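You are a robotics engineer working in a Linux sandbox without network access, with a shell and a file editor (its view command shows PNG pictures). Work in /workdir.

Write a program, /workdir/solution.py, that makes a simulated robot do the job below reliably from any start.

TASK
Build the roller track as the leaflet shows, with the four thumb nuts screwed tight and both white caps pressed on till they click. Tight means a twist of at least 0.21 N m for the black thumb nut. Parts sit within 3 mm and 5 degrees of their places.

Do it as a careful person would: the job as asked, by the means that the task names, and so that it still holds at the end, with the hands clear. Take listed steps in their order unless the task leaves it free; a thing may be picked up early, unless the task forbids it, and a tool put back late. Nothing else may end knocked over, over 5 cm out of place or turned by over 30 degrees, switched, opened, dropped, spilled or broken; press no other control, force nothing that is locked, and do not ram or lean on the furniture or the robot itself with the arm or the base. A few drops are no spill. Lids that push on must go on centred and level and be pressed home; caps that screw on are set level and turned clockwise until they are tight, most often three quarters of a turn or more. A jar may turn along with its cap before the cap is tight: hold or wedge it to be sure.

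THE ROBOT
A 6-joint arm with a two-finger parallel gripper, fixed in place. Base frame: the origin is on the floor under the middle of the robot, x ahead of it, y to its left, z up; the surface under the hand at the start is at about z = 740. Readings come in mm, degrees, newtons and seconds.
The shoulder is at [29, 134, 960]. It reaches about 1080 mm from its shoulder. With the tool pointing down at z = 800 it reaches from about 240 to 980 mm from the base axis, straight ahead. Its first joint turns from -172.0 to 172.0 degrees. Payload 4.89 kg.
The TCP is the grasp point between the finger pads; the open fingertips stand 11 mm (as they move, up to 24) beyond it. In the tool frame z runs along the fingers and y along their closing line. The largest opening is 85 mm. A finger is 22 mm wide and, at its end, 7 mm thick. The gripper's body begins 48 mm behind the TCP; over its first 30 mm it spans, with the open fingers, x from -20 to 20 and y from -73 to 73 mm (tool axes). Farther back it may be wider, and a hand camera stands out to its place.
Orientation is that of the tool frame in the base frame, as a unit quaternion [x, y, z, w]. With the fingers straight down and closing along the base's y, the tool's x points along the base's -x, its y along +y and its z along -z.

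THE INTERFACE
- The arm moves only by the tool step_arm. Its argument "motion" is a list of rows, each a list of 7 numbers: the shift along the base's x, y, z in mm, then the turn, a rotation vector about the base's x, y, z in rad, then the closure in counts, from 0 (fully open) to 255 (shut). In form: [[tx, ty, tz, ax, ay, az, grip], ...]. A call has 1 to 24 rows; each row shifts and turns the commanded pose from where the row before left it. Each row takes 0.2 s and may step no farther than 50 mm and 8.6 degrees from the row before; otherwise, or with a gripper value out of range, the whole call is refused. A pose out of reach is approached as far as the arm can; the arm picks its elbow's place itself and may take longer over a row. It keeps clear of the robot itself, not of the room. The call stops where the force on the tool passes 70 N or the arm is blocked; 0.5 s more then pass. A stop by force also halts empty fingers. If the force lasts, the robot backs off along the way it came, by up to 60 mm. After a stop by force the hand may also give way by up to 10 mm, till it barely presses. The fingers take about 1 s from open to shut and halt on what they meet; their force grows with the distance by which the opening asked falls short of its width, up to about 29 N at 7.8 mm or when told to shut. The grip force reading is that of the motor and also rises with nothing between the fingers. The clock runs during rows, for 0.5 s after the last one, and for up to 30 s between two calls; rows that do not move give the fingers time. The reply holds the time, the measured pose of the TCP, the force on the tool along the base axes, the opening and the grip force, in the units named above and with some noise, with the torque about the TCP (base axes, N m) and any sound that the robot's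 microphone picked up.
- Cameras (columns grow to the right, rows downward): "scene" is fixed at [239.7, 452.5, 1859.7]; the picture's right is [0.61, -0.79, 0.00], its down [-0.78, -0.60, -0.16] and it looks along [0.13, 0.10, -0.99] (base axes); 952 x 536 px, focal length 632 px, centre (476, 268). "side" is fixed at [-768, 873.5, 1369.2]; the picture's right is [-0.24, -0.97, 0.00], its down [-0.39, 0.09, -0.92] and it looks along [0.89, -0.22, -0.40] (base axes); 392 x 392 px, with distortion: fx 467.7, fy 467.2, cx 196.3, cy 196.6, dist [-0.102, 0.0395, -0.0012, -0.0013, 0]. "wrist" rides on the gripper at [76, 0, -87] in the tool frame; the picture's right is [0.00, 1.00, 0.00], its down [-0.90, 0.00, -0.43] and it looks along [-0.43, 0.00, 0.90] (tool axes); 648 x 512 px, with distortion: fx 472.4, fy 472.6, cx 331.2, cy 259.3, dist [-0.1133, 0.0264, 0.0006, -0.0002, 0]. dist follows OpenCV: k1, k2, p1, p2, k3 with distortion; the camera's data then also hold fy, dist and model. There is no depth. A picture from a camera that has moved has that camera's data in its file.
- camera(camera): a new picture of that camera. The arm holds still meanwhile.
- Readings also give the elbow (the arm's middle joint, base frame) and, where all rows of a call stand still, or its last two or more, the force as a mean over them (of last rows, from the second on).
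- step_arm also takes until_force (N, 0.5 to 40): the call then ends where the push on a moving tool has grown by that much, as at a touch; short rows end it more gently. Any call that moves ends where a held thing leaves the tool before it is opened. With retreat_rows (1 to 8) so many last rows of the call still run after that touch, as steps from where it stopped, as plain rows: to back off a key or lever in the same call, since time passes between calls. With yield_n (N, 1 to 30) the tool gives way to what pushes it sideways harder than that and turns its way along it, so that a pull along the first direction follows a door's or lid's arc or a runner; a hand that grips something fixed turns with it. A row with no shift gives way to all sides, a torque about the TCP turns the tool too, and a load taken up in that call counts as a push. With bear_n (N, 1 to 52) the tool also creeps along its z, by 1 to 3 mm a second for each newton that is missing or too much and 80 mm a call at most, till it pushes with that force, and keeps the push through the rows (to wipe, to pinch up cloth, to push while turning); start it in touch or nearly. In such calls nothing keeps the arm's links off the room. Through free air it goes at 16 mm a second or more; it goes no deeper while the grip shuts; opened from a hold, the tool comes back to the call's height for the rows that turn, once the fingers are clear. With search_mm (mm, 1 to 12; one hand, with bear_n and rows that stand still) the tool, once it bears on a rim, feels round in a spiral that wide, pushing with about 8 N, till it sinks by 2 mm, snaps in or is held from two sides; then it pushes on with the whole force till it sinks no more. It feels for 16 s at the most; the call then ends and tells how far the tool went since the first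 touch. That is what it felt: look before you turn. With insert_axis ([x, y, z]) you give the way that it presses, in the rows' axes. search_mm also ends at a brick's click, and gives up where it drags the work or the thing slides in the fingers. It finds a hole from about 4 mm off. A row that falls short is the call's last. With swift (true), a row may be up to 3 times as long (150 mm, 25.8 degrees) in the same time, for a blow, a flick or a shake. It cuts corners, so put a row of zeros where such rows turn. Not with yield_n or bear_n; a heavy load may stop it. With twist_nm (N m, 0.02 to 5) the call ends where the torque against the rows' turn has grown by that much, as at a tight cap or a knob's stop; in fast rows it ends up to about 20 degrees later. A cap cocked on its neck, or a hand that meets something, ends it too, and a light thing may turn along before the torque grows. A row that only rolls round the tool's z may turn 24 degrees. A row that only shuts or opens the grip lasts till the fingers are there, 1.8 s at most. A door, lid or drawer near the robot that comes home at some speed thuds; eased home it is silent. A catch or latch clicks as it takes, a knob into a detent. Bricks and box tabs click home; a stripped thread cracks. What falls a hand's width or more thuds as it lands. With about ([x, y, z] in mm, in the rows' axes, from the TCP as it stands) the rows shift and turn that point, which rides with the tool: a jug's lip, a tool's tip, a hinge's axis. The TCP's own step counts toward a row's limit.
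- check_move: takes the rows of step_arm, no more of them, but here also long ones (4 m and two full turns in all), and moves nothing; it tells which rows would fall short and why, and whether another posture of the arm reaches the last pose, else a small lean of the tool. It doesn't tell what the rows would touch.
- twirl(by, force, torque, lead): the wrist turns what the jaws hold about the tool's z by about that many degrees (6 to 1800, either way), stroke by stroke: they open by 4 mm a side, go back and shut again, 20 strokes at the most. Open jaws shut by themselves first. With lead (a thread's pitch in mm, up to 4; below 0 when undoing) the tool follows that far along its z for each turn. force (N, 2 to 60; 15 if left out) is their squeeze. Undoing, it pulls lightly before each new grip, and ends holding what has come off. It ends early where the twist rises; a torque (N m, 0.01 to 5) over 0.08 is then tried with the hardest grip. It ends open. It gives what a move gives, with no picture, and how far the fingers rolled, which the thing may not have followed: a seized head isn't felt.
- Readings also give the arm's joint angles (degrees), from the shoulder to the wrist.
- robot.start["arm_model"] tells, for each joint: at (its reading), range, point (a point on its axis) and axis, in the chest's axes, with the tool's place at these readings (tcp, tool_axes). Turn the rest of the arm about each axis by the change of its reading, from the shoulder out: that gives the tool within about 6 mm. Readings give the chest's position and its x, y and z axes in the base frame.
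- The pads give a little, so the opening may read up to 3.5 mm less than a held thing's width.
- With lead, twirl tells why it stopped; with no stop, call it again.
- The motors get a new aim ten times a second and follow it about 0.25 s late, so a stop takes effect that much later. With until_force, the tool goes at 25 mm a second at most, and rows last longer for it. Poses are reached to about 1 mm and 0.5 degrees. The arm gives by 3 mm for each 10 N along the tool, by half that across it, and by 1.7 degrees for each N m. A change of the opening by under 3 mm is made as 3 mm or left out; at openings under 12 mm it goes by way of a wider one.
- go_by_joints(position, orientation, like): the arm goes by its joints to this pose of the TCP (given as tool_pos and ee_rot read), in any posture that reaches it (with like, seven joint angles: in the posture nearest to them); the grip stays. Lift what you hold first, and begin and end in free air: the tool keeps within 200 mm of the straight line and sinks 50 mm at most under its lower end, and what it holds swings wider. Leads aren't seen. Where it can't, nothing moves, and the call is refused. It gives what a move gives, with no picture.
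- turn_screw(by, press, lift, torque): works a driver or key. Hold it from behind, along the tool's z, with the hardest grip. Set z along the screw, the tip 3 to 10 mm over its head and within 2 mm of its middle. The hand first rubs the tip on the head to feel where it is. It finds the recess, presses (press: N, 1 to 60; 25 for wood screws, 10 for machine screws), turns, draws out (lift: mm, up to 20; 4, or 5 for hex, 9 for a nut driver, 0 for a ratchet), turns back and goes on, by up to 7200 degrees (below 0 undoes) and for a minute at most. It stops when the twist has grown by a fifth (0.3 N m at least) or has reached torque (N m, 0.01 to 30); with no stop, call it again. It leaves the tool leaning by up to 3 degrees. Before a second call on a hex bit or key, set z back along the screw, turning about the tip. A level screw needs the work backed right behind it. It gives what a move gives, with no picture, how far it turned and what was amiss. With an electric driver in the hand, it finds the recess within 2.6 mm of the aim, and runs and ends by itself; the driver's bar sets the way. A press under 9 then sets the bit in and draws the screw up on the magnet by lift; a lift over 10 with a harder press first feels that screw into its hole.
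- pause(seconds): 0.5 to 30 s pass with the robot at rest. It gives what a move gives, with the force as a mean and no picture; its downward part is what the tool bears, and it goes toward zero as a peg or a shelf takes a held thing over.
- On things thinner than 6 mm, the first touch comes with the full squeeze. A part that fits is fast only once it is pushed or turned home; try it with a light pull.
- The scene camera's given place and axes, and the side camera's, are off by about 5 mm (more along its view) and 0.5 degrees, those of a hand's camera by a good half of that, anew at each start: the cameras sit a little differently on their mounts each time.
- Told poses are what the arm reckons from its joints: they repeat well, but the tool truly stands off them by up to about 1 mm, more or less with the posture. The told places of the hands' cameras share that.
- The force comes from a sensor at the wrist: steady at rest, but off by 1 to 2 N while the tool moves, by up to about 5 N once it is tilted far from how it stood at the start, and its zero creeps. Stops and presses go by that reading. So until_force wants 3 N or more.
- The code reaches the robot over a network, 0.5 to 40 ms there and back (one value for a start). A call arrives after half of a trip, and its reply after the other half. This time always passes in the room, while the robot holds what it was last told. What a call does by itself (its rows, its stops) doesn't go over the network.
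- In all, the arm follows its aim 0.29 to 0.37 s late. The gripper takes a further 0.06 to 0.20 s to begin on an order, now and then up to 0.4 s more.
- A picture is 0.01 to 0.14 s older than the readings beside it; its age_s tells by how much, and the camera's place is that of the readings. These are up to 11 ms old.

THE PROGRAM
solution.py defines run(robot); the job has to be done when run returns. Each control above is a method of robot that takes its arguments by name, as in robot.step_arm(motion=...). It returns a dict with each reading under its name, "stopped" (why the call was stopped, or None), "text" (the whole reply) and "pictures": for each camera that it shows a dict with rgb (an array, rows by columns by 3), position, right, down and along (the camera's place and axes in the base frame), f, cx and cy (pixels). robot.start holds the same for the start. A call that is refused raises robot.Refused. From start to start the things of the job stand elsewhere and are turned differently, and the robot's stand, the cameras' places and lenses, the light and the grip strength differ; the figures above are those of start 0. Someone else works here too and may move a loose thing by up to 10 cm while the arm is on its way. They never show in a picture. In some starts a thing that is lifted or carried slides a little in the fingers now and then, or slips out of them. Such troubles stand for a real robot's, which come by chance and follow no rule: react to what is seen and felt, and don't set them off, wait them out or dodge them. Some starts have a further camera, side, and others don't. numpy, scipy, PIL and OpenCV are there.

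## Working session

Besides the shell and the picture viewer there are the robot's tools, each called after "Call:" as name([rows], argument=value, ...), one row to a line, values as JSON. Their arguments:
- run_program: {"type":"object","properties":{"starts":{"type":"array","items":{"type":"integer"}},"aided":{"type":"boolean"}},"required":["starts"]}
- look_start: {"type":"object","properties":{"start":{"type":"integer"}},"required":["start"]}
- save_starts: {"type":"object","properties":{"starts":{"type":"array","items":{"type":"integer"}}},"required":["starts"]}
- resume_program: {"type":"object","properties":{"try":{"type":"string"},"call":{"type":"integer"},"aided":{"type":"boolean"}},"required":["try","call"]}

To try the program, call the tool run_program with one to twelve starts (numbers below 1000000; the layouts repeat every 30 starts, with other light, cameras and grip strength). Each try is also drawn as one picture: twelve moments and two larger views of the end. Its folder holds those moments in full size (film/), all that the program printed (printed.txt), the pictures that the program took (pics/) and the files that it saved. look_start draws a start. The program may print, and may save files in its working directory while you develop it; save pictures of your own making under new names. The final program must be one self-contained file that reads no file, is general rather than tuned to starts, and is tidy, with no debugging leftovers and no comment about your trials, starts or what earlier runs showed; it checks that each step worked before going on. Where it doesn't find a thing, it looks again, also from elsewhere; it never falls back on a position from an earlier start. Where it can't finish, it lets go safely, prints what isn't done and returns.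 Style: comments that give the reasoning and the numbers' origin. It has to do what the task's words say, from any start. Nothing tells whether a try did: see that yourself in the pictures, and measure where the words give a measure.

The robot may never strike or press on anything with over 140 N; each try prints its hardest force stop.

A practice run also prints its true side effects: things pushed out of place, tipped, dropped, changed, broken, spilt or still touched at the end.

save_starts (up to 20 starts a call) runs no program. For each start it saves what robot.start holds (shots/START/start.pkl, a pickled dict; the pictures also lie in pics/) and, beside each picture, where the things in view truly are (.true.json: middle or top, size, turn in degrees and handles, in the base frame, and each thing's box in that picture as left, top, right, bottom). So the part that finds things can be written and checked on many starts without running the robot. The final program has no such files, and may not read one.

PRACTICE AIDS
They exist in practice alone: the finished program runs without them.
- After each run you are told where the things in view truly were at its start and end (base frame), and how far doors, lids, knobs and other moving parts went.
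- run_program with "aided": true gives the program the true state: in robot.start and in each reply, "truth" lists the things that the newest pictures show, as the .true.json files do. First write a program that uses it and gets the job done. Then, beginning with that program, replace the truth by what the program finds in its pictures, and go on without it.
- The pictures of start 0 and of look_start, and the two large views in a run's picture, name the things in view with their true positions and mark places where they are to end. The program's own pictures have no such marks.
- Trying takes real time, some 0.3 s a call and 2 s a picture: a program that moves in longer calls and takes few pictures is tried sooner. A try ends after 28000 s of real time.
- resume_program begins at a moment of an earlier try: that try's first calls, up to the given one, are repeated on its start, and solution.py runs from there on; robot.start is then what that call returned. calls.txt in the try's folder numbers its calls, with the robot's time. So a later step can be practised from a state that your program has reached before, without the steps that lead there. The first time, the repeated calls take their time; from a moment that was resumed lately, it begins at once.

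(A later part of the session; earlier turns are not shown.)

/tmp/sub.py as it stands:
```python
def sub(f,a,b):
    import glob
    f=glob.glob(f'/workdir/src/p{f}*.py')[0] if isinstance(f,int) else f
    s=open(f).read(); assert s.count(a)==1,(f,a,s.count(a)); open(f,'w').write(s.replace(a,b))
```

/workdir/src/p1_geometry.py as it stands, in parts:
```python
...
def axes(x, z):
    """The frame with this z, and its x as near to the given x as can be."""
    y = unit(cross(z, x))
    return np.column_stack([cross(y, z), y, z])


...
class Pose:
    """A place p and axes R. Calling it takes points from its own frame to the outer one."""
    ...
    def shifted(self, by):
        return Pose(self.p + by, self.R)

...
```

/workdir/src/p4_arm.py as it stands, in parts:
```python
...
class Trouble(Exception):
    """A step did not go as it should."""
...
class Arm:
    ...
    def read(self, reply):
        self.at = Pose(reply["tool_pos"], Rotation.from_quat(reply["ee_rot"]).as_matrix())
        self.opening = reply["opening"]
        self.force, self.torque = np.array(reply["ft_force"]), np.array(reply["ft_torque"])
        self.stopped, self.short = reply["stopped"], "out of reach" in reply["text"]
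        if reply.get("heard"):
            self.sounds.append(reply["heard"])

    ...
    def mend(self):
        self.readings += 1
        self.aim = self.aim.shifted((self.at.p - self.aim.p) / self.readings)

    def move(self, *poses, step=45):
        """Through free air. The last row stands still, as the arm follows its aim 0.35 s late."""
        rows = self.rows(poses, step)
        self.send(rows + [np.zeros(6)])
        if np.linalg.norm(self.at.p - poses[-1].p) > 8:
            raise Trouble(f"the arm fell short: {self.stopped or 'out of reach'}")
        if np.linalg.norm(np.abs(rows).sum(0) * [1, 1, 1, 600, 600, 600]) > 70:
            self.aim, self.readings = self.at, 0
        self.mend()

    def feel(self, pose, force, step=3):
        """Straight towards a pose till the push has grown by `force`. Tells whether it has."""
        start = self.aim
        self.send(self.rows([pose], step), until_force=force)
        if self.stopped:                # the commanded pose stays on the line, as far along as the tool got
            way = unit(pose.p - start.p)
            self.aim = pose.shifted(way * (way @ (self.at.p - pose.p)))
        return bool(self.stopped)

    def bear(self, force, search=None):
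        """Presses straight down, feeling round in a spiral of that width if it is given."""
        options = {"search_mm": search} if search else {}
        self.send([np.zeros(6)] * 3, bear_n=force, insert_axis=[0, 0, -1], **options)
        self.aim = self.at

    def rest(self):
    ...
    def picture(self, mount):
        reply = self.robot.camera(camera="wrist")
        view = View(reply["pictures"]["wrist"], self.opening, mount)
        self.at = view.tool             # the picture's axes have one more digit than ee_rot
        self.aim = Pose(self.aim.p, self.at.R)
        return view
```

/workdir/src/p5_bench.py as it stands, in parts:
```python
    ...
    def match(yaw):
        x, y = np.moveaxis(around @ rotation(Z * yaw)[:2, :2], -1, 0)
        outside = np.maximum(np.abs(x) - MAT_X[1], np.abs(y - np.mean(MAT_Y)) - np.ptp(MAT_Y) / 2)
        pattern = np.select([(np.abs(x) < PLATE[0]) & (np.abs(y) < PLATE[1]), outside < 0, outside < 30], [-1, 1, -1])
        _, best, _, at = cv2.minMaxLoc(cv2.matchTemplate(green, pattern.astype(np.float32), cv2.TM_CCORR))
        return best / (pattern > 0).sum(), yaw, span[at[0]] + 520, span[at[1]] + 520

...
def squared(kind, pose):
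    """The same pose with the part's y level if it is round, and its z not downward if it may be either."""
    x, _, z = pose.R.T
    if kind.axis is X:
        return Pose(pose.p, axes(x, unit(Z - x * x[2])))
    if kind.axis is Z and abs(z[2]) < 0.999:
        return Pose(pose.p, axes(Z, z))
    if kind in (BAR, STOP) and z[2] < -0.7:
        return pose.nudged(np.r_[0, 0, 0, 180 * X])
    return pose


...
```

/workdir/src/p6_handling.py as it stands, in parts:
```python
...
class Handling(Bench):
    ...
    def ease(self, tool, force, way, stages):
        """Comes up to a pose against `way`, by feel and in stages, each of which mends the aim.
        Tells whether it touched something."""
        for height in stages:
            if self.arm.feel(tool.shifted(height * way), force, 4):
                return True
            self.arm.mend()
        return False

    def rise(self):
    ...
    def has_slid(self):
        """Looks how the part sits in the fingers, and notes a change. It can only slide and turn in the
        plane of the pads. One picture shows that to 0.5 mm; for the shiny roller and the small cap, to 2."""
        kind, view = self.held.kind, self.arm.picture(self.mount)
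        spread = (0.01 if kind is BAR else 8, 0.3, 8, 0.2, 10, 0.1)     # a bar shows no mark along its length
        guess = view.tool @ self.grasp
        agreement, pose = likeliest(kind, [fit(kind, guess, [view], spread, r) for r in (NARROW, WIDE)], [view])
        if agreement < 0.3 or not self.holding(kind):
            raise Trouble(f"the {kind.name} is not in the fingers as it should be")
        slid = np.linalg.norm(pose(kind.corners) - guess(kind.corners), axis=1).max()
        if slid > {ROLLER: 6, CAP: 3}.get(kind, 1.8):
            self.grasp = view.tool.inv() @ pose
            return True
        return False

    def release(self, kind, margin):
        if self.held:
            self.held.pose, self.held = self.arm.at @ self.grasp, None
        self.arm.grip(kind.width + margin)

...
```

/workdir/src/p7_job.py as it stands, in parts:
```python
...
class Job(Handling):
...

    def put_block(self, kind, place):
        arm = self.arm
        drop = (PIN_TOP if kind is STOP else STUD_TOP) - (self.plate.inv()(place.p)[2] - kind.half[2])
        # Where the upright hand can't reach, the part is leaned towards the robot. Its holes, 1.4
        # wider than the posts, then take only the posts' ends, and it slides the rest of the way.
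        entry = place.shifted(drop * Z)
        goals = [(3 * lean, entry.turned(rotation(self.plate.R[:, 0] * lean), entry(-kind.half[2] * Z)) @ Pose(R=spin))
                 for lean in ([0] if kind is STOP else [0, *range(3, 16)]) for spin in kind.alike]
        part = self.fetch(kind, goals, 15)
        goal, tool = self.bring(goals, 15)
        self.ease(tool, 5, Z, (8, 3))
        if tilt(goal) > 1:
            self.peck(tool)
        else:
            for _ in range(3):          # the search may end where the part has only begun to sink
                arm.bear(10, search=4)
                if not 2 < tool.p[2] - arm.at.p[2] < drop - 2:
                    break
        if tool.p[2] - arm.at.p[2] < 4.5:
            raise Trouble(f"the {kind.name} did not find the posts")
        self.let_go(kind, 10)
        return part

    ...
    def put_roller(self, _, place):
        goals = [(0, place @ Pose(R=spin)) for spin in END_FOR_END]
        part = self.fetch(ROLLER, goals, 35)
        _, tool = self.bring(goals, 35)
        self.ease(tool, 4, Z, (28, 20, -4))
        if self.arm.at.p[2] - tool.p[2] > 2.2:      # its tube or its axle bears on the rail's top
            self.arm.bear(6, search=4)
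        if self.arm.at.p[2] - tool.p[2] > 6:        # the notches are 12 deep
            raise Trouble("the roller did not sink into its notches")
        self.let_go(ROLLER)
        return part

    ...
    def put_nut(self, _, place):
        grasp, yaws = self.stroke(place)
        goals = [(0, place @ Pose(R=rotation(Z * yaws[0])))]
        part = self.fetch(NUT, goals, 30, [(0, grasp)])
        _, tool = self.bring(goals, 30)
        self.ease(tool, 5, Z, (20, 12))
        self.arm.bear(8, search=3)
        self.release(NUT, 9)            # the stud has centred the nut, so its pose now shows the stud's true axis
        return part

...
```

```bash
cd /workdir && ./L 68 2>/dev/null | grep -B12 -A14 -m1 "^!!! end stop" | cut -c1-400; ./L 77 2>/dev/null | awk '/STEP 12/{f=1} /STEP 13/{f=0} f' | grep -v "^   #\|^     [M ?] " | cut -c1-170 | head -90
```

```text
  fit[has_slid] end stop 0.96 [139.02   0.7   94.09] [  0.27   0.1  -90.23] d=[-0.46 -0.06  0.81] [ 0.23 -0.03 -0.12]
   #870 t2006/2200 2 {'until_force': 5} at [140.3   0.1 119. ] F [ 0.4 -0.2 -2. ] T [0.03 0.06 0.04] op 16.0/30 
   #871 t2007/2202 2 {'until_force': 5} at [140.1   0.3 114.8] F [ 0.2  0.1 -2. ] T [0.01 0.06 0.02] op 16.0/30 
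   #872 t2028/2245 3 {'bear_n': 10, 'search_mm': 4} at [141.7  -2.   55.1] F [-0.3 -0.   4.5] T [-0.16  0.28  0.21] op 16.0/30 the tool went since the first touch: [0.0, -2.4, -0.5]
> let_go end stop 10
   #873 t2030/2247 2  at [141.6  -1.9  55.1] F [ 0.2  0.6 -1.2] T [-0.08  0.04  0.02] op 26.0/0 
   #874 t2032/2250 3 {'until_force': 8} at [146.7  -7.4  75.3] F [-3.6  1.2 -3.2] T [-0.02  0.09  0.05] op 26.8/2 
> settle end stop 
> occupant end stop 
   #875 t2033/2251 2  at [148.7  -6.4  92.5] F [ 0.   0.3 -1.3] T [-0.04 -0.01  0.02] op 26.0/0 
! occupant: the arm fell short: out of reach
! settle: the arm fell short: out of reach
!!! end stop: the arm fell short: out of reach
> recover
   #876 t2034/2252 2  at [148.5  -6.4  92.4] F [ 0.2  0.3 -1.5] T [-0.02  0.05  0.01] op 26.0/0 
   #877 t2035/2252 1 {'until_force': 8} at [148.5  -6.2  93.8] F [ 0.2  0.2 -1.4] T [-0.01  0.03  0.01] op 26.0/0 
> follow_plate
   #878 t2036/2253 2  at [148.4  -6.3  93.7] F [ 0.4  0.3 -1.5] T [-0.06  0.03  0.01] op 26.0/0 
! follow_plate: the arm fell short: out of reach
! recover: the arm fell short: out of reach
!!! end stop: the arm fell short: out of reach
> recover
   #879 t2037/2253 2  at [148.4  -6.3  93.7] F [ 0.4  0.3 -1.5] T [-0.05  0.06  0.01] op 26.0/0 
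   #880 t2038/2254 1 {'until_force': 8} at [148.7  -6.4  94.6] F [ 0.4  0.2 -1.8] T [-0.01  0.04  0.01] op 26.0/0 
> follow_plate
   #881 t2039/2254 2  at [148.7  -6.4  94.5] F [ 0.4  0.1 -1.7] T [0.01 0.02 0.01] op 26.0/0 
! follow_plate: the arm fell short: out of reach
##### STEP 12 thumb nut 3
> stroke 
< stroke [0.3s] (np.float64(0.0), 232, -80)
> inspect thumb nut
  fit[inspect] thumb nut 0.80 [-160.32 -199.29   -6.18] [-2.8   1.85 -0.15] 
< inspect [8.3s] True [-160.32 -199.29   -6.18] [  -3.61   -1.94 -123.44]
> plan thumb nut  30 3 
< plan [0.2s] tool [-159.68 -198.32   13.63] tilt 3 roll -2 pitch 0 grasp [ 0.    0.   19.84] margin 16
> take thumb nut   16
  fit[take] thumb nut 0.82 [-160.51 -199.21   -6.08] [  -3.47   -2.35 -123.43] d=[ 0.04 -0.2   0.09] [ 0.35 -0.06 -0.  ]
> bring  30
  fit[has_slid] thumb nut 0.72 [138.28  83.8   75.57] [   4.56    1.71 -128.02] d=[ 0.83 -0.11 -1.94] [0.   3.98 0.  ]
! bring: the thumb nut can't be brought to its place as it is held
!!! thumb nut 3: the thumb nut can't be brought to its place as it is held
> recover
> let_go thumb nut
> follow_plate
  fit[glance] base plate 0.94 [-0.08 -1.68  0.  ] [-0.    0.    0.11] d=[-0.19 -0.79 -0.  ] [ 0.    0.   -0.03]
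< follow_plate [3.5s] [ 0.11 -0.89  0.  ] [-0.    0.    0.14]
> occupant thumb nut 
  fit[occupant] thumb nut 0.11 [139.1   84.24  34.88] [-18.93  15.97  -0.98] 
  fit[occupant] thumb nut 0.11 [139.1   84.24  34.88] [-18.93  15.97  -0.98] 
< occupant [7.0s] None
> stroke 
< stroke [0.4s] (np.float64(0.0), 232, -80)
> survey 
< survey [3.9s] 
> inspect thumb nut
  fit[inspect] thumb nut 0.82 [-159.06 -198.65   -6.33] [  0.91   4.27 134.96] 
< inspect [11.1s] True [-159.06 -198.65   -6.33] [  -3.72   -1.95 -124.5 ]
> plan thumb nut  30 3 
< plan [0.1s] tool [-158.39 -197.68   13.47] tilt 3 roll -1 pitch 0 grasp [ 0.    0.   19.84] margin 16
> take thumb nut   16
  fit[take] thumb nut 0.82 [-159.01 -198.78   -6.08] [  -3.53   -2.27 -124.5 ] d=[0.09 0.11 0.25] [ 0.3   0.01 -0.  ]
> bring  30
  fit[has_slid] thumb nut 0.73 [139.69  84.7   76.17] [   4.6     2.13 -127.59] d=[ 0.66 -0.03 -1.98] [0.   4.23 0.  ]
! bring: the thumb nut can't be brought to its place as it is held
!!! thumb nut 3: the thumb nut can't be brought to its place as it is held
> recover
> let_go thumb nut
> follow_plate
  fit[glance] base plate 0.94 [ 0.11 -1.66  0.  ] [-0.   0.   0.1] d=[-0.01 -0.77  0.  ] [-0.    0.   -0.04]
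< follow_plate [2.8s] [ 0.11 -0.89  0.  ] [-0.    0.    0.14]
> occupant thumb nut 
  fit[occupant] thumb nut 0.10 [139.34  83.59  35.92] [-20.07  13.15  -1.27] 
  fit[occupant] thumb nut 0.10 [139.34  83.59  35.92] [-20.07  13.15  -1.27] 
< occupant [6.7s] None
> stroke 
< stroke [0.4s] (np.float64(0.0), 232, -80)
> survey 
< survey [4.1s] 
> inspect thumb nut
  fit[inspect] thumb nut 0.80 [-158.64 -198.9    -5.93] [  -1.53   -3.72 -179.2 ] 
< inspect [13.4s] True [-158.64 -198.9    -5.93] [  -2.51   -1.69 -111.97]
> plan thumb nut  30 3 
< plan [0.2s] tool [-158.31 -198.08   13.89] tilt 3 roll 2 pitch 0 grasp [ 0.    0.   19.84] margin 16
> take thumb nut   16
  fit[take] thumb nut 0.85 [-158.62 -199.22   -6.05] [  -2.61   -2.32 -111.96] d=[ 0.28  0.14 -0.13] [ 0.39 -0.37 -0.  ]
> bring  30
  fit[has_slid] thumb nut 0.74 [138.41  82.33  75.42] [   4.7     1.86 -127.72] d=[ 0.96 -0.07 -2.47] [0.   4.05 0.  ]
! bring: the thumb nut can't be brought to its place as it is held
!!! thumb nut 3: the thumb nut can't be brought to its place as it is held
> recover
> let_go thumb nut
> follow_plate
  fit[glance] base plate 0.95 [ 0.26 -1.82  0.  ] [-0.    0.    0.07] d=[ 0.15 -0.93  0.  ] [-0.    0.   -0.06]
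< follow_plate [2.9s] [ 0.11 -0.89  0.  ] [-0.    0.    0.14]
> occupant thumb nut 
  fit[occupant] thumb nut 0.12 [133.29  82.75  43.38] [-15.75  69.06  -0.58] 
  fit[occupant] thumb nut 0.12 [133.29  82.75  43.38] [-15.75  69.06  -0.58] 
< occupant [6.4s] None
> stroke 
< stroke [0.5s] (np.float64(0.0), 232, -80)
> survey 
< survey [4.3s] 
> inspect thumb nut
  fit[inspect] thumb nut 0.82 [-158.64 -199.48   -6.36] [  -2.4    -2.51 -134.81] 
< inspect [10.9s] True [-158.64 -199.48   -6.36] [  -2.64   -1.81 -111.13]
> plan thumb nut  30 3 
< plan [0.2s] tool [-158.3  -198.6    13.46] tilt 3 roll 1 pitch 0 grasp [ 0.    0.   19.84] margin 16
> take thumb nut   16
  fit[take] thumb nut 0.84 [-158.69 -199.46   -6.21] [  -2.6    -2.5  -111.11] d=[ 0.01 -0.05  0.15] [ 0.5 -0.3 -0. ]
> let_go thumb nut 16
! take: the fingers did not get round the thumb nut
!!! thumb nut 3: the fingers did not get round the thumb nut
> recover
> follow_plate
  fit[glance] base plate 0.96 [ 0.06 -1.68  0.  ] [-0.    0.    0.08] d=[-0.05 -0.79  0.  ] [-0.    0.   -0.06]
< follow_plate [2.7s] [ 0.11 -0.89  0.  ] [-0.    0.    0.14]
> occupant thumb nut 
```

```bash
cd /workdir && ./L 65 2>/dev/null | grep "bear_n" | cut -c1-420 | tail -4; ./L 68 2>/dev/null | grep "#872" | cut -c1-600;  for s in 62 63 64 71 72 73 74 75 77 80; do ./L $s 2>/dev/null | grep -B1 "search_mm" | grep "^   #" | sed 's/^ *#[0-9]* t\([0-9]*\).*\(search_mm\).*/\1 S/; s/^ *#[0-9]* t\([0-9]*\).*/\1/' | awk '/S/{printf "%d ", $1-p} {p=$1} END{print ""}'; done; ./L 77 2>/dev/null | awk '/STEP 12/{f=1} /STEP 13/{f=0} f' | grep -B1 "fit\[has_slid\|fit\[inspect" | cut -c1-150 | head -12; ls runs/025_start77/fits | grep "has_slid\|inspect" | sed -n '25,36p' | tr '\n' ' '
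```

```text
   #424 t865/851 3 {'bear_n': 10, 'search_mm': 4} at [ 49.6 -85.3  55.1] F [-0.5 -1.2  6.9] T [0.24 0.01 0.2 ] op 18.5/34 the tool went since the first touch: [0.1, -1.5, -3.9] | stopped in row 3: it sank and bears again, or is held from two sides; the commanded pose is now the measured one
   #454 t923/894 3 {'bear_n': 8, 'search_mm': 3} at [-140.   -85.1   75.3] F [-0.5 -2.1  7.8] T [ 0.07 -0.11  0.01] op 30.0/34 the tool went since the first touch: [-0.1, 0.0, 0.0] | stopped in row 3: it sank and bears again, or is held from two sides; the commanded pose is now the measured one
   #532 t1149/1125 3 {'bear_n': 8, 'search_mm': 3} at [139.8 -85.6  75.7] F [-0.6 -2.2  7.4] T [ 0.04 -0.09  0.03] op 30.0/34 the tool went since the first touch: [-0.1, -0.1, -0.1] | stopped in row 3: it sank and bears again, or is held from two sides; the commanded pose is now the measured one
   #610 t1384/1386 3 {'bear_n': 8, 'search_mm': 3} at [141.6  82.3  73.4] F [-0.5  1.4  6.6] T [ 0.26 -0.32  0.01] op 28.9/34 the tool went since the first touch: [-0.9, -2.7, -1.4]
   #872 t2028/2245 3 {'bear_n': 10, 'search_mm': 4} at [141.7  -2.   55.1] F [-0.3 -0.   4.5] T [-0.16  0.28  0.21] op 16.0/30 the tool went since the first touch: [0.0, -2.4, -0.5]
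8 10 6 19 6 6 5 5 21 4 7 
10 9 9 7 19 5 5 5 5 21 2 3 
9 5 6 8 7 6 6 5 5 21 3 3 
9 5 7 18 8 9 6 18 6 17 21 2 7 
9 8 18 6 4 6 5 6 5 5 5 21 5 3 
20 21 7 7 5 5 5 18 10 7 7 
7 6 6 7 7 5 5 5 6 5 21 7 5 
7 9 3 5 7 5 18 4 18 21 5 2 
6 6 8 17 9 18 6 18 5 21 3 3 
9 10 7 8 6 6 5 18 17 17 20 6 8 
   #487 t1110/1188 10  at [-130.9 -212.5   94.7] F [0.8 0.7 0.7] T [-0.09  0.09 -0.01] op 85.1/0 
  fit[inspect] thumb nut 0.80 [-160.32 -199.29   -6.18] [-2.8   1.85 -0.15] 
--
   #498 t1135/1206 1  at [139.1  84.9  97. ] F [ 1.1  0.2 -0.1] T [-0.05  0.16  0.  ] op 30.0/34 
  fit[has_slid] thumb nut 0.72 [138.28  83.8   75.57] [   4.56    1.71 -128.02] d=[ 0.83 -0.11 -1.94] [0.   3.98 0.  ]
--
   #535 t1193/1252 10  at [-130.3 -210.9   92.7] F [1.1 0.2 0.5] T [-0.02  0.15  0.  ] op 85.1/0 
  fit[inspect] thumb nut 0.82 [-159.06 -198.65   -6.33] [  0.91   4.27 134.96] 
--
   #546 t1217/1273 1  at [140.4  85.1  98.5] F [ 0.4 -0.  -0. ] T [-0.01  0.04 -0.02] op 29.0/34 
  fit[has_slid] thumb nut 0.73 [139.69  84.7   76.17] [   4.6     2.13 -127.59] d=[ 0.66 -0.03 -1.98] [0.   4.23 0.  ]
--
0406_inspect.jpg 0417_has_slid.jpg 0488_inspect.jpg 0499_has_slid.jpg 0536_inspect.jpg 0547_has_slid.jpg 0584_inspect.jpg 0595_has_slid.jpg 0632_inspect.jpg 0671_inspect.jpg 0682_has_slid.jpg 0719_inspect.jpg 
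```

```bash
cd /workdir && python - <<'E'
import cv2,numpy as np
d='runs/025_start77/fits/'
a=np.hstack([cv2.imread(d+'0488_inspect.jpg')]); b=np.hstack([cv2.imread(d+f) for f in ('0417_has_slid.jpg','0499_has_slid.jpg')]+[cv2.imread('runs/025_start65/fits/0607_has_slid.jpg')])
cv2.imwrite('/tmp/a.png',np.vstack([a,b]))
E
for s in 62 63 64 71 72 73 74 75 77 80; do ./L $s 2>/dev/null | grep -B1 -A4 "search_mm" | grep "^   #" | awk -v s=$s '{split($2,t,"[t/]"); tt=t[2]; if($0~/search_mm/ && tt-p>15){print s, $0; n=2} else if(n>0){print "     ",$0; n--}; p=tt}' | sed "s/{'bear_n': \([0-9]*\), 'search_mm': \([0-9]\)}/S\1/; s/the tool went since the first touch//; s/stopped in row 3//; s/; the commanded pose is now the measured one/ SYNC/; s/ T \[[^]]*\]//; s/until_force/uf/" | cut -c1-170; done | head -64
```

```text
62    #418 t840/856 3 S10 at [  0.9 -85.5  54.6] F [ 0.4 -1.   5.3] op 18.4/22 : [-0.4, -0.2, -1.0]
         #419 t842/860 2  at [  1.  -85.5  54.6] F [ 1.1 -0.2 -1. ] op 28.4/0 
         #420 t844/861 3 {'uf': 8} at [  1.5 -84.6  76.3] F [ 0.9 -0.4 -1.6] op 28.4/0 
62    #819 t1875/2067 3 S10 at [139.6  -1.7  56.4] F [1.1 0.1 4.4] op 15.9/22 : [-1.3, -0.7, -0.6]
         #820 t1877/2070 2  at [139.7  -1.6  56.4] F [ 1.7  0.6 -1.5] op 26.5/0 
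         #821 t1879/2070 3 {'uf': 8} at [138.8  -6.5  77.2] F [ 1.5  0.4 -2.3] op 26.5/0 
63    #368 t763/825 3 S10 at [  2.2 -84.9  53.8] F [-0.9 -0.4  7.1] op 18.4/37 : [0.8, -1.3, -1.0]
         #369 t765/828 2  at [  2.  -85.   53.8] F [0.  0.4 0.8] op 28.4/0 
         #370 t767/828 3 {'uf': 8} at [  7.8 -86.5  75.7] F [0.2 1.2 0.2] op 28.4/0 
63    #743 t1774/2023 3 S10 at [140.9   0.3  56.4] F [-0.   0.   7.9] op 16.0/37 : [0.9, -0.9, -0.2]
         #744 t1776/2025 2  at [140.6   0.3  56.4] F [ 0.4 -0.1  1.8] op 26.0/0 
         #745 t1777/2026 3 {'uf': 8} at [140.1   2.2  76.2] F [0.6 0.2 1.4] op 26.0/0 
64    #664 t1603/1780 3 S10 at [139.9   0.9  56.4] F [-0.   0.1  5.7] op 16.0/32 : [0.6, 1.0, -0.6]
         #665 t1606/1783 2  at [139.8   0.9  56.5] F [-0.1 -0.3 -0. ] op 26.0/0 
         #666 t1607/1784 3 {'uf': 8} at [136.7   3.7  77.2] F [ 0.1 -0.5 -0.5] op 26.0/0 
71    #117 t274/391 3 S6 at [-112.6   -1.4   31.4] F [ 0.1 -0.   4.9] op 24.8/43 : [-1.7, -2.0, -0.6]
         #118 t276/393 2  at [-112.6   -1.5   31.4] F [ 0.2 -0.1 -0. ] op 31.6/0 
         #119 t277/393 3 {'uf': 8} at [-110.3   -1.6   53.5] F [ 0.1 -0.2  0.5] op 31.6/0 
71    #552 t1179/1215 3 S8 at [140.1 -85.2  74.3] F [-0.1  0.2  8. ] op 28.8/42 : [0.1, -0.1, -0.6]
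         #553 t1180/1217 2  at [139.9 -85.2  74.3] F [-0.3  0.2  0.6] op 37.9/0 
         #638 t1406/1488 2 {'uf': 5} at [139.8  85.8  79.8] F [-0.4  0.8  0.2] op 30.0/43 
71    #738 t1684/1812 3 S8 at [-136.8   81.    75.1] F [-0.4  1.9  7.3] op 30.0/43 : [-3.3, -1.2, -2.2]
         #739 t1686/1815 2  at [-136.8   80.9   75.1] F [-1.   1.   0.4] op 38.9/0 
         #841 t1926/2194 2 {'uf': 5} at [140.1   1.2 114.9] F [0.3 0.3 0.7] op 16.1/42 
71    #842 t1947/2228 3 S10 at [140.2   1.2  57.5] F [-0.5  0.2  6.6] op 16.1/42 : [0.2, -0.2, -0.1]
         #843 t1949/2229 2  at [140.2   1.2  57.5] F [ 0.  -0.1  1.4] op 25.9/0 
         #844 t1950/2230 3 {'uf': 8} at [139.9   1.   78.1] F [-0.7  1.   1.6] op 25.9/0 
72    #271 t540/608 3 S6 at [67.8 -1.1 30.8] F [ 0.5 -0.4  4. ] op 24.3/24 : [-0.9, -1.0, -0.9]
         #272 t542/611 2  at [67.8 -1.2 30.8] F [-0.3 -0.3  0.5] op 32.0/0 
         #273 t543/612 3 {'uf': 8} at [69.2 -2.  53.8] F [-0.2 -0.6 -0.7] op 32.0/0 
72    #771 t1759/1952 3 S10 at [139.4   0.6  56.1] F [-0.2 -0.5  5.6] op 16.0/24 : [-0.2, 0.4, -0.9]
         #772 t1760/1954 2  at [139.4   0.6  56.1] F [ 1.2 -1.2 -0.3] op 25.9/0 
         #773 t1762/1955 3 {'uf': 8} at [139.4   1.3  75.5] F [ 0.9 -0.4 -0.3] op 25.9/0 
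73    #52 t130/223 3 S10 at [-0.7 83.8 31.9] F [-0.4 -0.   5.4] op 17.9/36 : [-2.6, 0.1, -1.2]
         #53 t132/225 2  at [-0.7 84.  32.2] F [-0.1  0.   0.3] op 28.3/0 
         #54 t133/226 3 {'uf': 8} at [-0.3 78.7 52.3] F [ 0.1  3.  -1.3] op 28.8/1 
73    #88 t224/321 3 S10 at [ -0.8 -84.9  30.9] F [-0.8 -0.9  5.6] op 17.9/36 : [-0.9, 0.5, -0.7]
         #89 t226/324 2  at [ -0.8 -84.9  30.9] F [ 0.3 -0.6  0.2] op 28.3/0 
         #90 t227/325 3 {'uf': 8} at [ -1.9 -84.3  52.2] F [-0.1 -0.4 -0.3] op 28.3/0 
73    #589 t1369/1431 3 S8 at [-141.9   79.1   70.6] F [0.2 0.3 7.3] op 28.8/36 : [-5.0, -2.3, -1.4]
         #590 t1370/1433 2  at [-141.9   79.1   70.6] F [ 0.  -0.6  0.8] op 38.9/0 
         #670 t1579/1652 2 {'uf': 5} at [138.6  -0.4 114.5] F [ 0.3 -0.7  0.4] op 16.0/36 
74    #701 t1646/1795 3 S10 at [139.7  -1.   56.6] F [-1.1  0.4  6.1] op 15.9/30 : [-1.2, -0.7, -0.3]
         #702 t1648/1797 2  at [139.9  -0.9  56.6] F [-0.6  0.7 -0.1] op 25.9/0 
         #703 t1649/1798 3 {'uf': 8} at [141.6  -4.2  77.9] F [-1.1  0.6 -0.4] op 25.9/0 
75    #454 t942/991 3 S8 at [140.5 -85.7  74.3] F [-0.4  0.3  6.8] op 29.1/30 : [-0.4, -0.3, -1.4]
         #455 t943/993 2  at [140.5 -85.7  74.4] F [-0.9  0.3 -0.3] op 38.4/0 
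         #538 t1155/1227 3 {'uf': 5} at [138.9  84.3  79.2] F [-0.4 -0.3 -0.1] op 29.1/29 
75    #620 t1386/1509 3 S8 at [-139.3   84.6   75.9] F [-0.2  1.   6.4] op 29.1/30 : [-0.2, 0.0, -0.7]
         #621 t1387/1511 2  at [-139.3   84.6   75.9] F [-0.5  0.1  0.2] op 38.1/0 
         #699 t1592/1725 2 {'uf': 5} at [139.9   0.7 115.2] F [-0.6  0.  -0.2] op 16.0/30 
75    #700 t1613/1755 3 S10 at [139.9  -0.8  57. ] F [-1.4  0.2  5.8] op 16.0/30 : [-1.5, -0.4, -0.3]
         #701 t1615/1756 2  at [139.8  -0.7  57. ] F [-0.5  0.6 -0.1] op 25.9/0 
         #702 t1616/1757 3 {'uf': 8} at [140.8  -2.8  77.6] F [-0.6  0.3 -0.8] op 25.9/0 
77    #279 t571/616 3 S10 at [-1.9 84.9 57.1] F [0.7 0.4 7. ] op 18.8/34 : [-0.8, 2.0, -0.8]
         #280 t573/618 2  at [-1.9 84.9 57.2] F [1.1 0.1 0.2] op 28.4/0 
         #281 t574/618 3 {'uf': 8} at [-1.5 85.7 76.6] F [ 0.8 -0.4 -0.7] op 28.4/0 
77    #341 t703/756 3 S8 at [-141.2  -85.5   72.9] F [0.3 0.5 6.4] op 29.7/34 : [-0.3, -0.2, -1.7]
         #342 t704/757 2  at [-141.3  -85.4   72.9] F [ 0.6 -0.1  0.1] op 38.3/0 
         #419 t914/989 3 {'uf': 5} at [141.2 -85.6  80. ] F [ 0.9 -0.1  0.3] op 29.0/34 
77    #735 t1549/1550 3 S8 at [142.2  81.   74.4] F [1.  2.4 7. ] op 28.7/34 : [-2.3, -4.5, -1.3]
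         #736 t1551/1552 2  at [142.2  81.1  74.4] F [0.6 0.5 0.1] op 38.0/0 
         #820 t1770/1808 2 {'uf': 5} at [-133.9   82.8   80. ] F [0.8 0.4 0.6] op 29.7/34 
77    #924 t2037/2202 3 S10 at [141.3  -7.   56.1] F [1.  0.4 4.9] op 15.8/34 : [-0.7, -0.5, -0.3]
```

View /tmp/a.png

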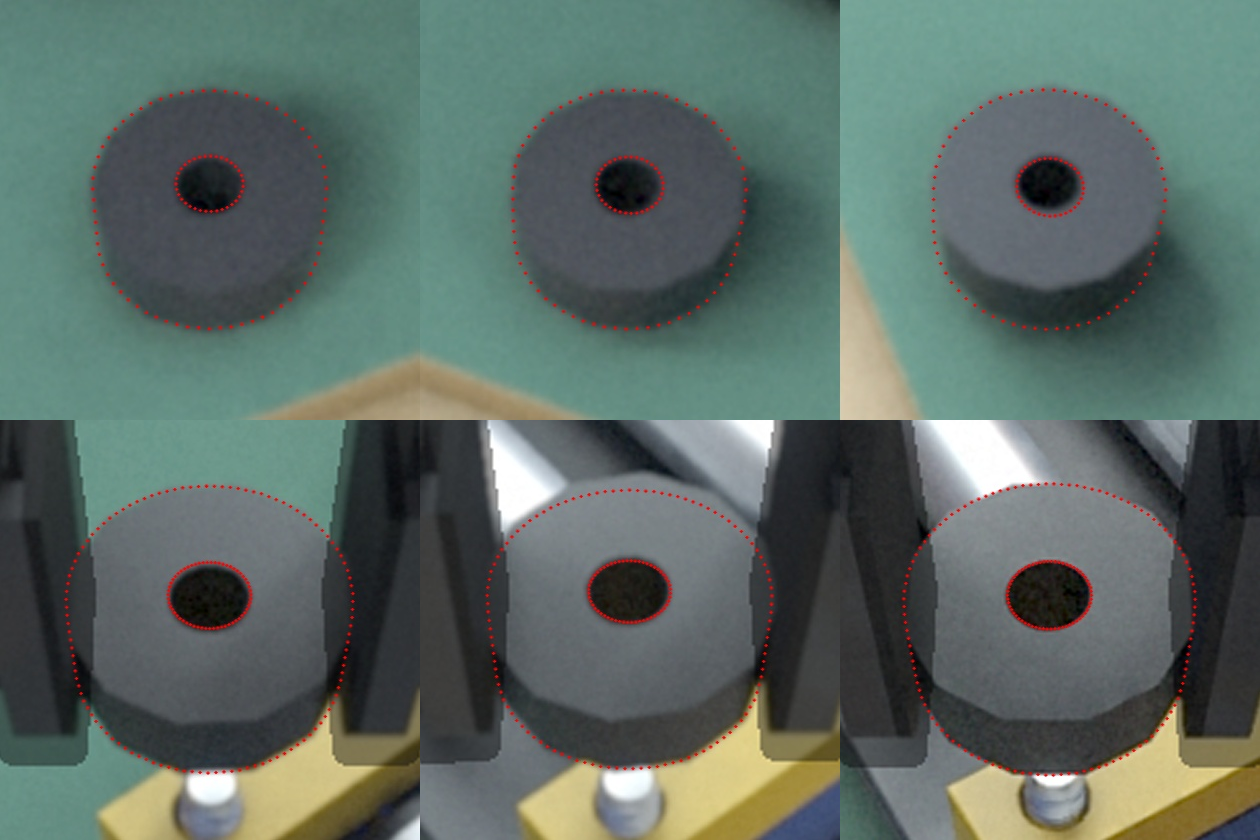

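```bash
cd /workdir && cat > /tmp/t5.py <<'E'
import glob,re,numpy as np,collections
np.set_printoptions(suppress=True,precision=1,linewidth=200)
R=collections.defaultdict(list)
for f in sorted(glob.glob('runs/02[35]_*/log.txt')):
    prev=None; step=''; s=f.split('start')[1].split('/')[0]; plate=np.zeros(3)
    for l in open(f):
        if l.startswith('#####'): step=' '.join(w for w in l.split()[3:] if w not in('far','near') and not w.isdigit())
        m=re.match(r'   #(\d+) t(\d+)/\d+ .* at \[([^\]]*)\] F \[([^\]]*)\]',l)
        if not m: continue
        t=int(m[2]); p=np.array(m[3].split(),float)
        if 'search_mm' in l:
            w=re.search(r'first touch: \[([^\]]*)\]',l); w=np.array(w[1].split(','),float) if w else np.zeros(3)*np.nan
            why='T' if 'stopped' not in l else 'S' if 'sank' in l else 'C' if 'snap' in l or 'click' in l else '?'+l.split('stopped')[1][10:50]
            R[step].append((s,t-prev[0],why,np.hypot(*w[:2]),w[2],p[2]-prev[1][2]))
        prev=t,p
for k,v in R.items():
    print(k,len(v),collections.Counter(x[2] for x in v))
    print('   ',' '.join(f'{x[2]}{x[3]:.1f}/{x[4]:.1f}'+(f'/{x[5]:.0f}' if k not in('thumb nut','cap') else '') for x in sorted(v,key=lambda x:(x[2],x[3]))))
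E
python /tmp/t5.py
```

```text
rail 46 Counter({'S': 35, 'T': 11})
    S0.3/-34.5/-50 S0.3/-14.6/-14 S0.5/-28.4/-52 S0.6/-34.3/-52 S0.9/-26.9/-52 S0.9/-5.9/-29 S0.9/-27.0/-53 S1.1/-24.0/-52 S1.1/-27.0/-52 S1.1/-34.3/-52 S1.1/-24.1/-52 S1.2/-7.0/-28 S1.2/0.0/-52 S1.2/-0.1/-52 S1.2/-0.1/-52 S1.2/-8.9/-9 S1.3/-0.3/-53 S1.3/-24.0/-52 S1.3/-34.3/-52 S1.3/-0.1/-52 S1.3/-7.5/-29 S1.4/-24.6/-52 S1.4/-5.1/-25 S1.5/-0.1/-52 S1.5/-0.2/-52 S1.6/-0.1/-52 S1.6/-23.6/-24 S1.6/-34.3/-53 S1.7/-0.2/-52 S1.7/-26.9/-27 S1.7/-0.1/-52 S1.7/0.0/-52 S1.7/-34.4/-52 S1.9/-34.3/-53 S2.1/-23.5/-24 T0.5/-2.6/-54 T0.6/-0.6/-53 T0.7/-0.9/-52 T0.9/-1.6/-53 T1.0/-0.7/-53 T1.4/-1.4/-53 T1.4/-1.7/-54 T2.0/-2.9/-55 T2.2/-0.7/-52 T2.6/-1.2/-53 T2.6/-1.0/-55
guide bar 48 Counter({'S': 36, 'T': 12})
    S0.5/-7.0/-28 S1.0/-10.3/-28 S1.1/-7.3/-25 S1.2/-11.9/-16 S1.3/-7.8/-29 S1.3/-12.6/-13 S1.3/-5.5/-28 S1.3/-0.1/-27 S1.4/-0.1/-28 S1.4/0.0/-25 S1.4/-0.1/-28 S1.4/-5.5/-27 S1.5/-5.6/-28 S1.5/-3.9/-28 S1.5/-0.1/-28 S1.5/-10.3/-28 S1.5/-17.6/-18 S1.6/0.0/-27 S1.6/-5.4/-27 S1.6/-0.1/-28 S1.6/0.0/-29 S1.6/-0.1/-29 S1.6/-10.3/-27 S1.7/-5.5/-28 S1.7/-10.3/-27 S1.7/-0.2/-27 S1.7/-10.3/-29 S1.8/-0.2/-0 S1.9/-0.1/0 S1.9/-5.6/-28 S2.0/0.0/-28 S2.0/-0.2/-28 S2.1/-0.1/-29 S2.1/-0.2/-28 S2.3/-0.2/-27 S3.3/-7.0/-10 T0.4/-1.0/-29 T0.6/-1.2/-28 T0.8/-0.9/-28 T0.9/-3.0/-21 T1.2/-1.0/-28 T1.2/-0.7/-29 T1.3/-1.7/-29 T1.3/-1.5/-30 T1.4/-0.9/-1 T1.5/-1.0/-29 T2.0/-1.0/-1 T2.2/-0.8/-1
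thumb nut 87 Counter({'S': 67, 'T': 20})
    S0.0/-0.4 S0.1/-0.3 S0.1/-0.1 S0.1/-0.6 S0.1/-0.2 S0.1/-0.1 S0.1/-0.5 S0.1/-0.2 S0.1/0.0 S0.1/-0.4 S0.1/0.0 S0.1/-0.3 S0.1/-0.1 S0.1/-0.1 S0.1/-0.2 S0.1/-0.2 S0.1/0.0 S0.1/-0.1 S0.1/-0.2 S0.1/-0.1 S0.1/-0.1 S0.1/-0.1 S0.1/-0.2 S0.1/-0.2 S0.1/-0.2 S0.1/-0.2 S0.1/-0.2 S0.2/-0.2 S0.2/-0.3 S0.2/-0.3 S0.2/-0.1 S0.2/-0.1 S0.2/-0.2 S0.2/-0.4 S0.2/-0.5 S0.2/-0.1 S0.2/-0.4 S0.2/-0.1 S0.2/-0.1 S0.2/-0.2 S0.2/-0.4 S0.2/-0.3 S0.2/-0.1 S0.2/-0.2 S0.2/-0.3 S0.2/-0.1 S0.2/-0.5 S0.2/-0.3 S0.2/-0.3 S0.2/-0.2 S0.2/-0.3 S0.2/-0.2 S0.2/-0.1 S0.3/-0.3 S0.3/-0.3 S0.3/-0.1 S0.3/-0.1 S0.3/-0.1 S0.3/-0.2 S0.3/-0.3 S0.3/-0.6 S0.3/-0.4 S0.3/-0.2 S0.3/-0.2 S0.3/-0.1 S0.8/-0.8 S1.1/-0.8 T0.1/-1.0 T0.1/-1.0 T0.1/-1.7 T0.1/-1.0 T0.1/-0.6 T0.2/-0.6 T0.2/-0.7 T0.2/-1.1 T0.3/-2.2 T0.4/-2.6 T0.4/-1.7 T0.5/-1.4 T0.5/-1.3 T0.6/-1.0 T0.8/-3.6 T2.8/-1.4 T3.5/-2.2 T5.1/-1.3 T5.2/-2.9 T5.5/-1.4
end stop 21 Counter({'T': 18, 'S': 3})
    S1.4/-0.2/-59 S1.6/0.0/-58 S1.8/0.0/-58 T0.1/-1.8/-59 T0.3/-0.1/-57 T0.4/-0.9/-59 T0.5/-0.3/-58 T0.9/-0.3/-59 T0.9/-0.2/-58 T0.9/-0.4/-58 T1.1/-0.4/-58 T1.2/-0.6/-59 T1.3/-0.2/-58 T1.4/-0.3/-57 T1.5/-0.6/-59 T1.5/-0.4/-59 T1.6/-0.3/-58 T1.6/-0.1/-58 T1.8/-1.1/-59 T2.1/-1.1/-59 T2.4/-0.5/-60
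cap 39 Counter({'S': 39})
    S0.0/-1.0 S0.1/-1.1 S0.2/-0.9 S0.2/-1.0 S0.2/-0.9 S0.3/-0.9 S0.3/-1.0 S0.3/-0.9 S0.3/-6.3 S0.3/-0.8 S0.3/-1.7 S0.4/-0.9 S0.4/-1.3 S0.4/-0.9 S0.4/-0.9 S0.4/-0.9 S0.4/-0.9 S0.4/-0.9 S0.4/-1.0 S0.5/-1.4 S0.5/-1.2 S0.5/-1.2 S0.6/-0.9 S0.6/-6.0 S0.7/-5.8 S0.9/-6.4 S1.1/0.3 S1.2/0.2 S1.2/0.3 S1.3/0.2 S1.3/0.3 S1.3/0.3 S1.3/0.3 S1.4/0.3 S1.4/0.2 S1.4/0.2 S1.4/0.1 S1.5/-7.6 S1.8/-6.8
roller 21 Counter({'S': 14, 'T': 7})
    S0.4/-7.0/-10 S0.8/-5.5/-9 S0.9/-5.4/-5 S0.9/-4.5/-6 S1.1/-6.3/-10 S1.8/-0.2/-6 S1.9/-4.0/-7 S2.3/-3.7/-5 S2.4/-3.2/-6 S2.8/-1.6/-11 S2.9/-0.2/-8 S3.1/-0.2/-0 S3.2/-0.2/-11 S3.6/-0.6/-9 T0.6/-0.6/-10 T1.1/-1.0/-5 T1.1/-0.7/-12 T1.3/-0.9/-6 T2.0/-0.9/-1 T2.6/-0.6/-11 T2.8/-0.7/-1
```

```bash
cd /workdir && python - <<'E'
import glob,re,numpy as np
np.set_printoptions(suppress=True,precision=1,linewidth=200)
for kind in ('thumb nut','cap','roller','end stop','rail','guide bar'):
    D=[]
    for f in sorted(glob.glob('runs/02[35]_*/log.txt')):
        L=open(f).read().split('\n')
        for i,l in enumerate(L):
            m=re.match(r'  fit\[has_slid\] %s (\S+) .* d=\[(.*)\] \[(.*)\]'%kind,l)
            if m:
                t=re.search(r'TRUE-est \(own axes\) \[(.*?)\]',L[i+1]); t=t and np.array(t[1].split(),float)
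                D.append((f.split('start')[1].split('/')[0],float(m[1]),np.array(m[2].split(),float),np.array(m[3].split(),float),t))
    A=np.array([np.r_[d[2][[0,2]],d[3][1]] for d in D]); print(kind,len(D),'median',np.median(A,0),'mad',1.5*np.median(abs(A-np.median(A,0)),0))
    lim={'cap':2.6,'roller':3}.get(kind,1.5)
    print('   ','; '.join(f'{s} {a} x{p[0]:.1f} z{p[2]:.1f} r{r[1]:.0f}'+(f' T{t[[0,2]]}' if t is not None and abs(t).max()<20 else '') for s,a,p,r,t in D if np.hypot(p[0],p[2])>lim or abs(r[1])>3.5))
E
```

```text
thumb nut 120 median [ 0.   0.1 -0.4] mad [0.4 0.6 1.3]
    30 0.83 x-1.0 z-2.2 r7 T[ 0.4 -1.3]; 30 0.83 x1.0 z2.1 r-5 T[1.6 1.7]; 46 0.83 x-1.1 z-0.8 r5 T[-0.1 -0.1]; 54 0.87 x1.4 z1.0 r-0 T[-0.   1.2]; 68 0.87 x-0.1 z2.0 r-2; 73 0.83 x-0.5 z4.2 r-1; 77 0.73 x-0.5 z1.5 r-1; 77 0.72 x0.8 z-1.9 r4; 77 0.73 x0.7 z-2.0 r4; 77 0.74 x1.0 z-2.5 r4; 77 0.74 x1.5 z-2.7 r3; 77 0.73 x1.0 z-2.6 r2
cap 48 median [-0.4  1.6 -0.6] mad [1.4 0.8 1.9]
    30 0.74 x1.4 z2.2 r3 T[-0.5 -0.4]; 9 0.67 x-1.4 z2.2 r-4; 64 0.83 x-1.8 z2.7 r-3; 64 0.74 x1.8 z3.9 r3; 72 0.71 x-1.8 z2.2 r-2; 74 0.7 x1.4 z2.8 r3; 77 0.77 x1.7 z2.5 r-0; 77 0.67 x2.1 z2.5 r3
roller 164 median [ 0.3  0.7 -0.3] mad [0.6 1.5 0.6]
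    30 0.72 x1.1 z-5.5 r-0 T[ 0.9 -0.1]; 31 0.74 x2.1 z-0.7 r-4 T[-0.8  1.3]; 36 0.78 x-1.5 z-1.4 r4 T[-0.7  1.2]; 36 0.78 x1.6 z-1.0 r-4 T[0.3 1.1]; 46 0.67 x3.3 z-4.2 r-8 T[ 0.5 -0.2]; 46 0.74 x2.2 z0.0 r-4 T[0.6 1.1]; 54 0.78 x1.3 z-0.7 r-4 T[-0.6  1.4]; 55 0.67 x3.4 z-6.1 r-9 T[-0.  -0.3]; 57 0.71 x2.6 z-1.2 r-4 T[-0.8  0.3]; 57 0.75 x1.4 z-2.2 r-4 T[-0.1 -0. ]; 9 0.72 x-1.6 z-4.1 r1 T[ 0.3 -0.2]; 9 0.78 x-1.4 z-4.7 r0 T[0.1 0.3]; 62 0.71 x2.0 z-5.5 r-1; 62 0.82 x-0.2 z-5.9 r0; 62 0.82 x-0.1 z7.0 r1; 63 0.75 x2.8 z-1.3 r-3; 64 0.74 x1.3 z-1.6 r-4; 65 0.67 x2.9 z-5.2 r-8; 68 0.68 x3.5 z-4.6 r-8; 68 0.63 x-1.2 z-5.0 r5; 68 0.65 x0.7 z2.8 r-4; 68 0.76 x2.5 z-1.7 r-4; 68 0.77 x1.6 z-0.6 r-4; 72 0.72 x1.6 z-3.0 r-3; 72 0.79 x-0.6 z3.0 r3; 74 0.75 x1.6 z-1.5 r-4
end stop 21 median [ 0.1 -0.1  0.1] mad [0.4 0.4 0.2]
    
rail 55 median [-0.  -0.1  0. ] mad [0.2 0.3 0.3]
    40 0.8 x-0.5 z-2.0 r3 T[-0.3  0.3]; 40 0.89 x-0.1 z2.7 r-3 T[0.1 2.1]; 40 0.78 x-0.7 z-2.7 r3 T[-0.  -0.5]; 46 0.85 x-0.3 z-2.8 r-0 T[ 0.6 -2.4]; 72 0.9 x0.4 z-12.2 r0; 73 0.88 x0.0 z-3.5 r0; 73 0.82 x0.3 z-1.5 r-0; 74 0.87 x0.1 z-1.6 r0
guide bar 70 median [ 0.   0.1 -0. ] mad [0.1 0.4 0.3]
    30 0.97 x0.1 z3.0 r-1 T[-1.2  2.7]; 37 0.98 x-0.0 z8.1 r-0 T[-0.8  0.8]; 37 0.97 x0.0 z2.4 r-1 T[-0.7  1. ]; 40 0.9 x0.0 z-1.7 r0 T[ 0.1 -1.5]; 71 0.86 x9.1 z-5.6 r0; 71 0.86 x3.9 z-0.2 r0; 71 0.86 x1.6 z-0.2 r0; 71 0.98 x-0.0 z-1.6 r-0; 72 0.96 x0.1 z2.7 r0; 74 0.98 x-0.0 z1.7 r-0; 74 0.92 x0.1 z2.2 r0
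```

```bash
cd /workdir && cat > /tmp/e5.py <<'E'
import sys; sys.path.insert(0,'/tmp')
from sub import sub
sub(4,'''        if np.linalg.norm(self.at.p - poses[-1].p) > 8:
            raise Trouble(f"the arm fell short: {self.stopped or 'out of reach'}")
''','''        if np.linalg.norm(self.at.p - poses[-1].p) > 8:
            self.aim = self.at
            raise Trouble(f"the arm fell short: {self.stopped or 'out of reach'}")
''')
sub(4,'''            self.aim = pose.shifted(way * (way @ (self.at.p - pose.p)))
        return bool(self.stopped)
''','''            self.aim = pose.shifted(way * (way @ (self.at.p - pose.p)))
        else:
            self.mend()
        return bool(self.stopped)
''')
sub(4,'''        """Presses straight down, feeling round in a spiral of that width if it is given."""
''','''        """Presses straight down, feeling round in a spiral of that width if it is given. That can
        leave the commanded pose some mm off the tool, which only the next move shows."""
''')
sub(4,'''insert_axis=[0, 0, -1], **options)
        self.aim = self.at
''','''insert_axis=[0, 0, -1], **options)
        self.aim, self.readings = self.at, 0
''')
sub(6,'''        for height in stages:
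            if self.arm.feel(tool.shifted(height * way), force, 4):
                return True
            self.arm.mend()
        return False
''','''        return any(self.arm.feel(tool.shifted(height * way), force, 4) for height in stages)
''')
sub(6,'''        """Looks how the part sits in the fingers, and notes a change. It can only slide and turn in the
        plane of the pads. One picture shows that to 0.5 mm; for the shiny roller and the small cap, to 2."""
        kind, view = self.held.kind, self.arm.picture(self.mount)
        spread = (0.01 if kind is BAR else 8, 0.3, 8, 0.2, 10, 0.1)     # a bar shows no mark along its length
''','''        """Looks how the part sits in the fingers, and notes a change. A block can slide and turn in the
        plane of the pads. A round part hangs from its middle, so it only slides down; of the shiny
        roller one picture can't tell that, and it is left to be felt."""
        kind, view = self.held.kind, self.arm.picture(self.mount)
        spread = (0.01 if kind is BAR else 8, 0.3, 8, 0.2, 10, 0.1)     # a bar shows no mark along its length
        if kind.axis is not None:
            spread = (0.01, 0.3, 8, 0.01, 0.01, 0.01)
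''')
sub(6,'''        if slid > {ROLLER: 6, CAP: 3}.get(kind, 1.8):
''','''        if slid > 1.8 and kind is not ROLLER:       # a picture is good to about 0.5
''')
sub(5,'''    """The same pose with the part's y level if it is round, and its z not downward if it may be either."""
''','''    """The same pose with the part's y level if it is round, and its z not downward if it may be either.
    A nut or cap that seems to lean by less than 8 degrees stands flat: the pictures are no better."""
''')
sub(5,'''    if kind.axis is Z and abs(z[2]) < 0.999:
        return Pose(pose.p, axes(Z, z))
''','''    if kind.axis is Z:
        return Pose(pose.p, axes(Z, z) if abs(z[2]) < 0.99 else axes(x, Z * np.sign(z[2])))
''')
sub(7,'''    def put_block(self, kind, place):
''','''    def sink(self, tool, short, force):
        """Brings the held part down to a pose. Only where it sticks more than `short` above that does
        the hand feel round; at the bottom that would just drag the plate."""
        for attempt in range(5):
            if attempt < 2:
                self.arm.feel(tool.shifted(-3 * Z), 4, 2.5)
            else:
                self.arm.bear(force, search=4)
            if self.arm.at.p[2] - tool.p[2] < short:
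                break

    def put_block(self, kind, place):
''')
sub(7,'''            for _ in range(3):          # the search may end where the part has only begun to sink
                arm.bear(10, search=4)
                if not 2 < tool.p[2] - arm.at.p[2] < drop - 2:
                    break
        if tool.p[2] - arm.at.p[2] < 4.5:''','''            self.sink(tool.shifted(-drop * Z), 5, 10)
        if tool.p[2] - self.arm.at.p[2] < 4.5:''')
sub(7,'''    def put_block(self, kind, place):
        arm = self.arm
''','''    def put_block(self, kind, place):
''')
sub(7,'''        self.ease(tool, 4, Z, (28, 20, -4))
        if self.arm.at.p[2] - tool.p[2] > 2.2:      # its tube or its axle bears on the rail's top
            self.arm.bear(6, search=4)
        if self.arm.at.p[2] - tool.p[2] > 6:        # the notches are 12 deep
''','''        self.ease(tool, 4, Z, (28, 20))
        self.sink(tool, 3, 6)
        if self.arm.at.p[2] - tool.p[2] > 7:        # the notches are 12 deep
''')
sub(7,'''        self.ease(tool, 5, Z, (20, 12))
        self.arm.bear(8, search=3)
        self.release(NUT, 9)            # the stud has centred the nut, so its pose now shows the stud's true axis
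''','''        if not self.ease(tool, 5, Z, (20, 12)) and not self.arm.feel(tool, 5, 1.5):
            raise Trouble("the nut did not meet its stud")
        self.release(NUT, 9)            # the stud has centred the nut, so its pose now shows the stud's true axis
''')
E
python /tmp/e5.py; ./build final; grep -n "def feel" -A14 src/p4*; ./L 77 2>/dev/null | awk '/STEP 12/{f=1} /STEP 13/{f=0} f' | grep -B8 -m1 "^> let_go thumb nut 16" | cut -c1-200
```

```text
1604 solution.py
113:    def feel(self, pose, force, step=3):
114-        """Straight towards a pose till the push has grown by `force`. Tells whether it has."""
115-        start = self.aim
116-        self.send(self.rows([pose], step), until_force=force)
117-        if self.stopped:                # the commanded pose stays on the line, as far along as the tool got
118-            way = unit(pose.p - start.p)
119-            self.aim = pose.shifted(way * (way @ (self.at.p - pose.p)))
120-        else:
121-            self.mend()
122-        return bool(self.stopped)
123-
124-    def bear(self, force, search=None):
125-        """Presses straight down, feeling round in a spiral of that width if it is given. That can
126-        leave the commanded pose some mm off the tool, which only the next move shows."""
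127-        options = {"search_mm": search} if search else {}
> take thumb nut   16
   #633 t1364/1390 12  at [-157.8 -198.5   58.8] F [0.9 0.4 0.8] T [-0.04  0.13  0.  ] op 85.1/0 
  fit[take] thumb nut 0.84 [-158.69 -199.46   -6.21] [  -2.6    -2.5  -111.11] d=[ 0.01 -0.05  0.15] [ 0.5 -0.3 -0. ]
   #635 t1366/1392 2  at [-157.7 -198.6   58.8] F [1.  0.3 0.7] T [-0.07  0.16  0.  ] op 45.2/0 
   #636 t1368/1394 7 {'until_force': 6} at [-157.8 -198.3   33.6] F [0.5 0.4 0.3] T [-0.04  0.07  0.  ] op 45.2/0 
   #637 t1370/1394 4 {'until_force': 6} at [-158.  -199.1   22.2] F [0.7 0.7 1.2] T [-0.09  0.11  0.  ] op 45.2/0 
   #638 t1371/1395 3 {'until_force': 6} at [-158.7 -198.4   13.8] F [0.9 0.2 0.2] T [-0.01  0.13 -0.01] op 45.2/0 
   #639 t1373/1396 2  at [-158.6 -198.4   13.8] F [0.9 0.3 0.4] T [-0.03  0.13 -0.02] op 0.0/27 
> let_go thumb nut 16
```

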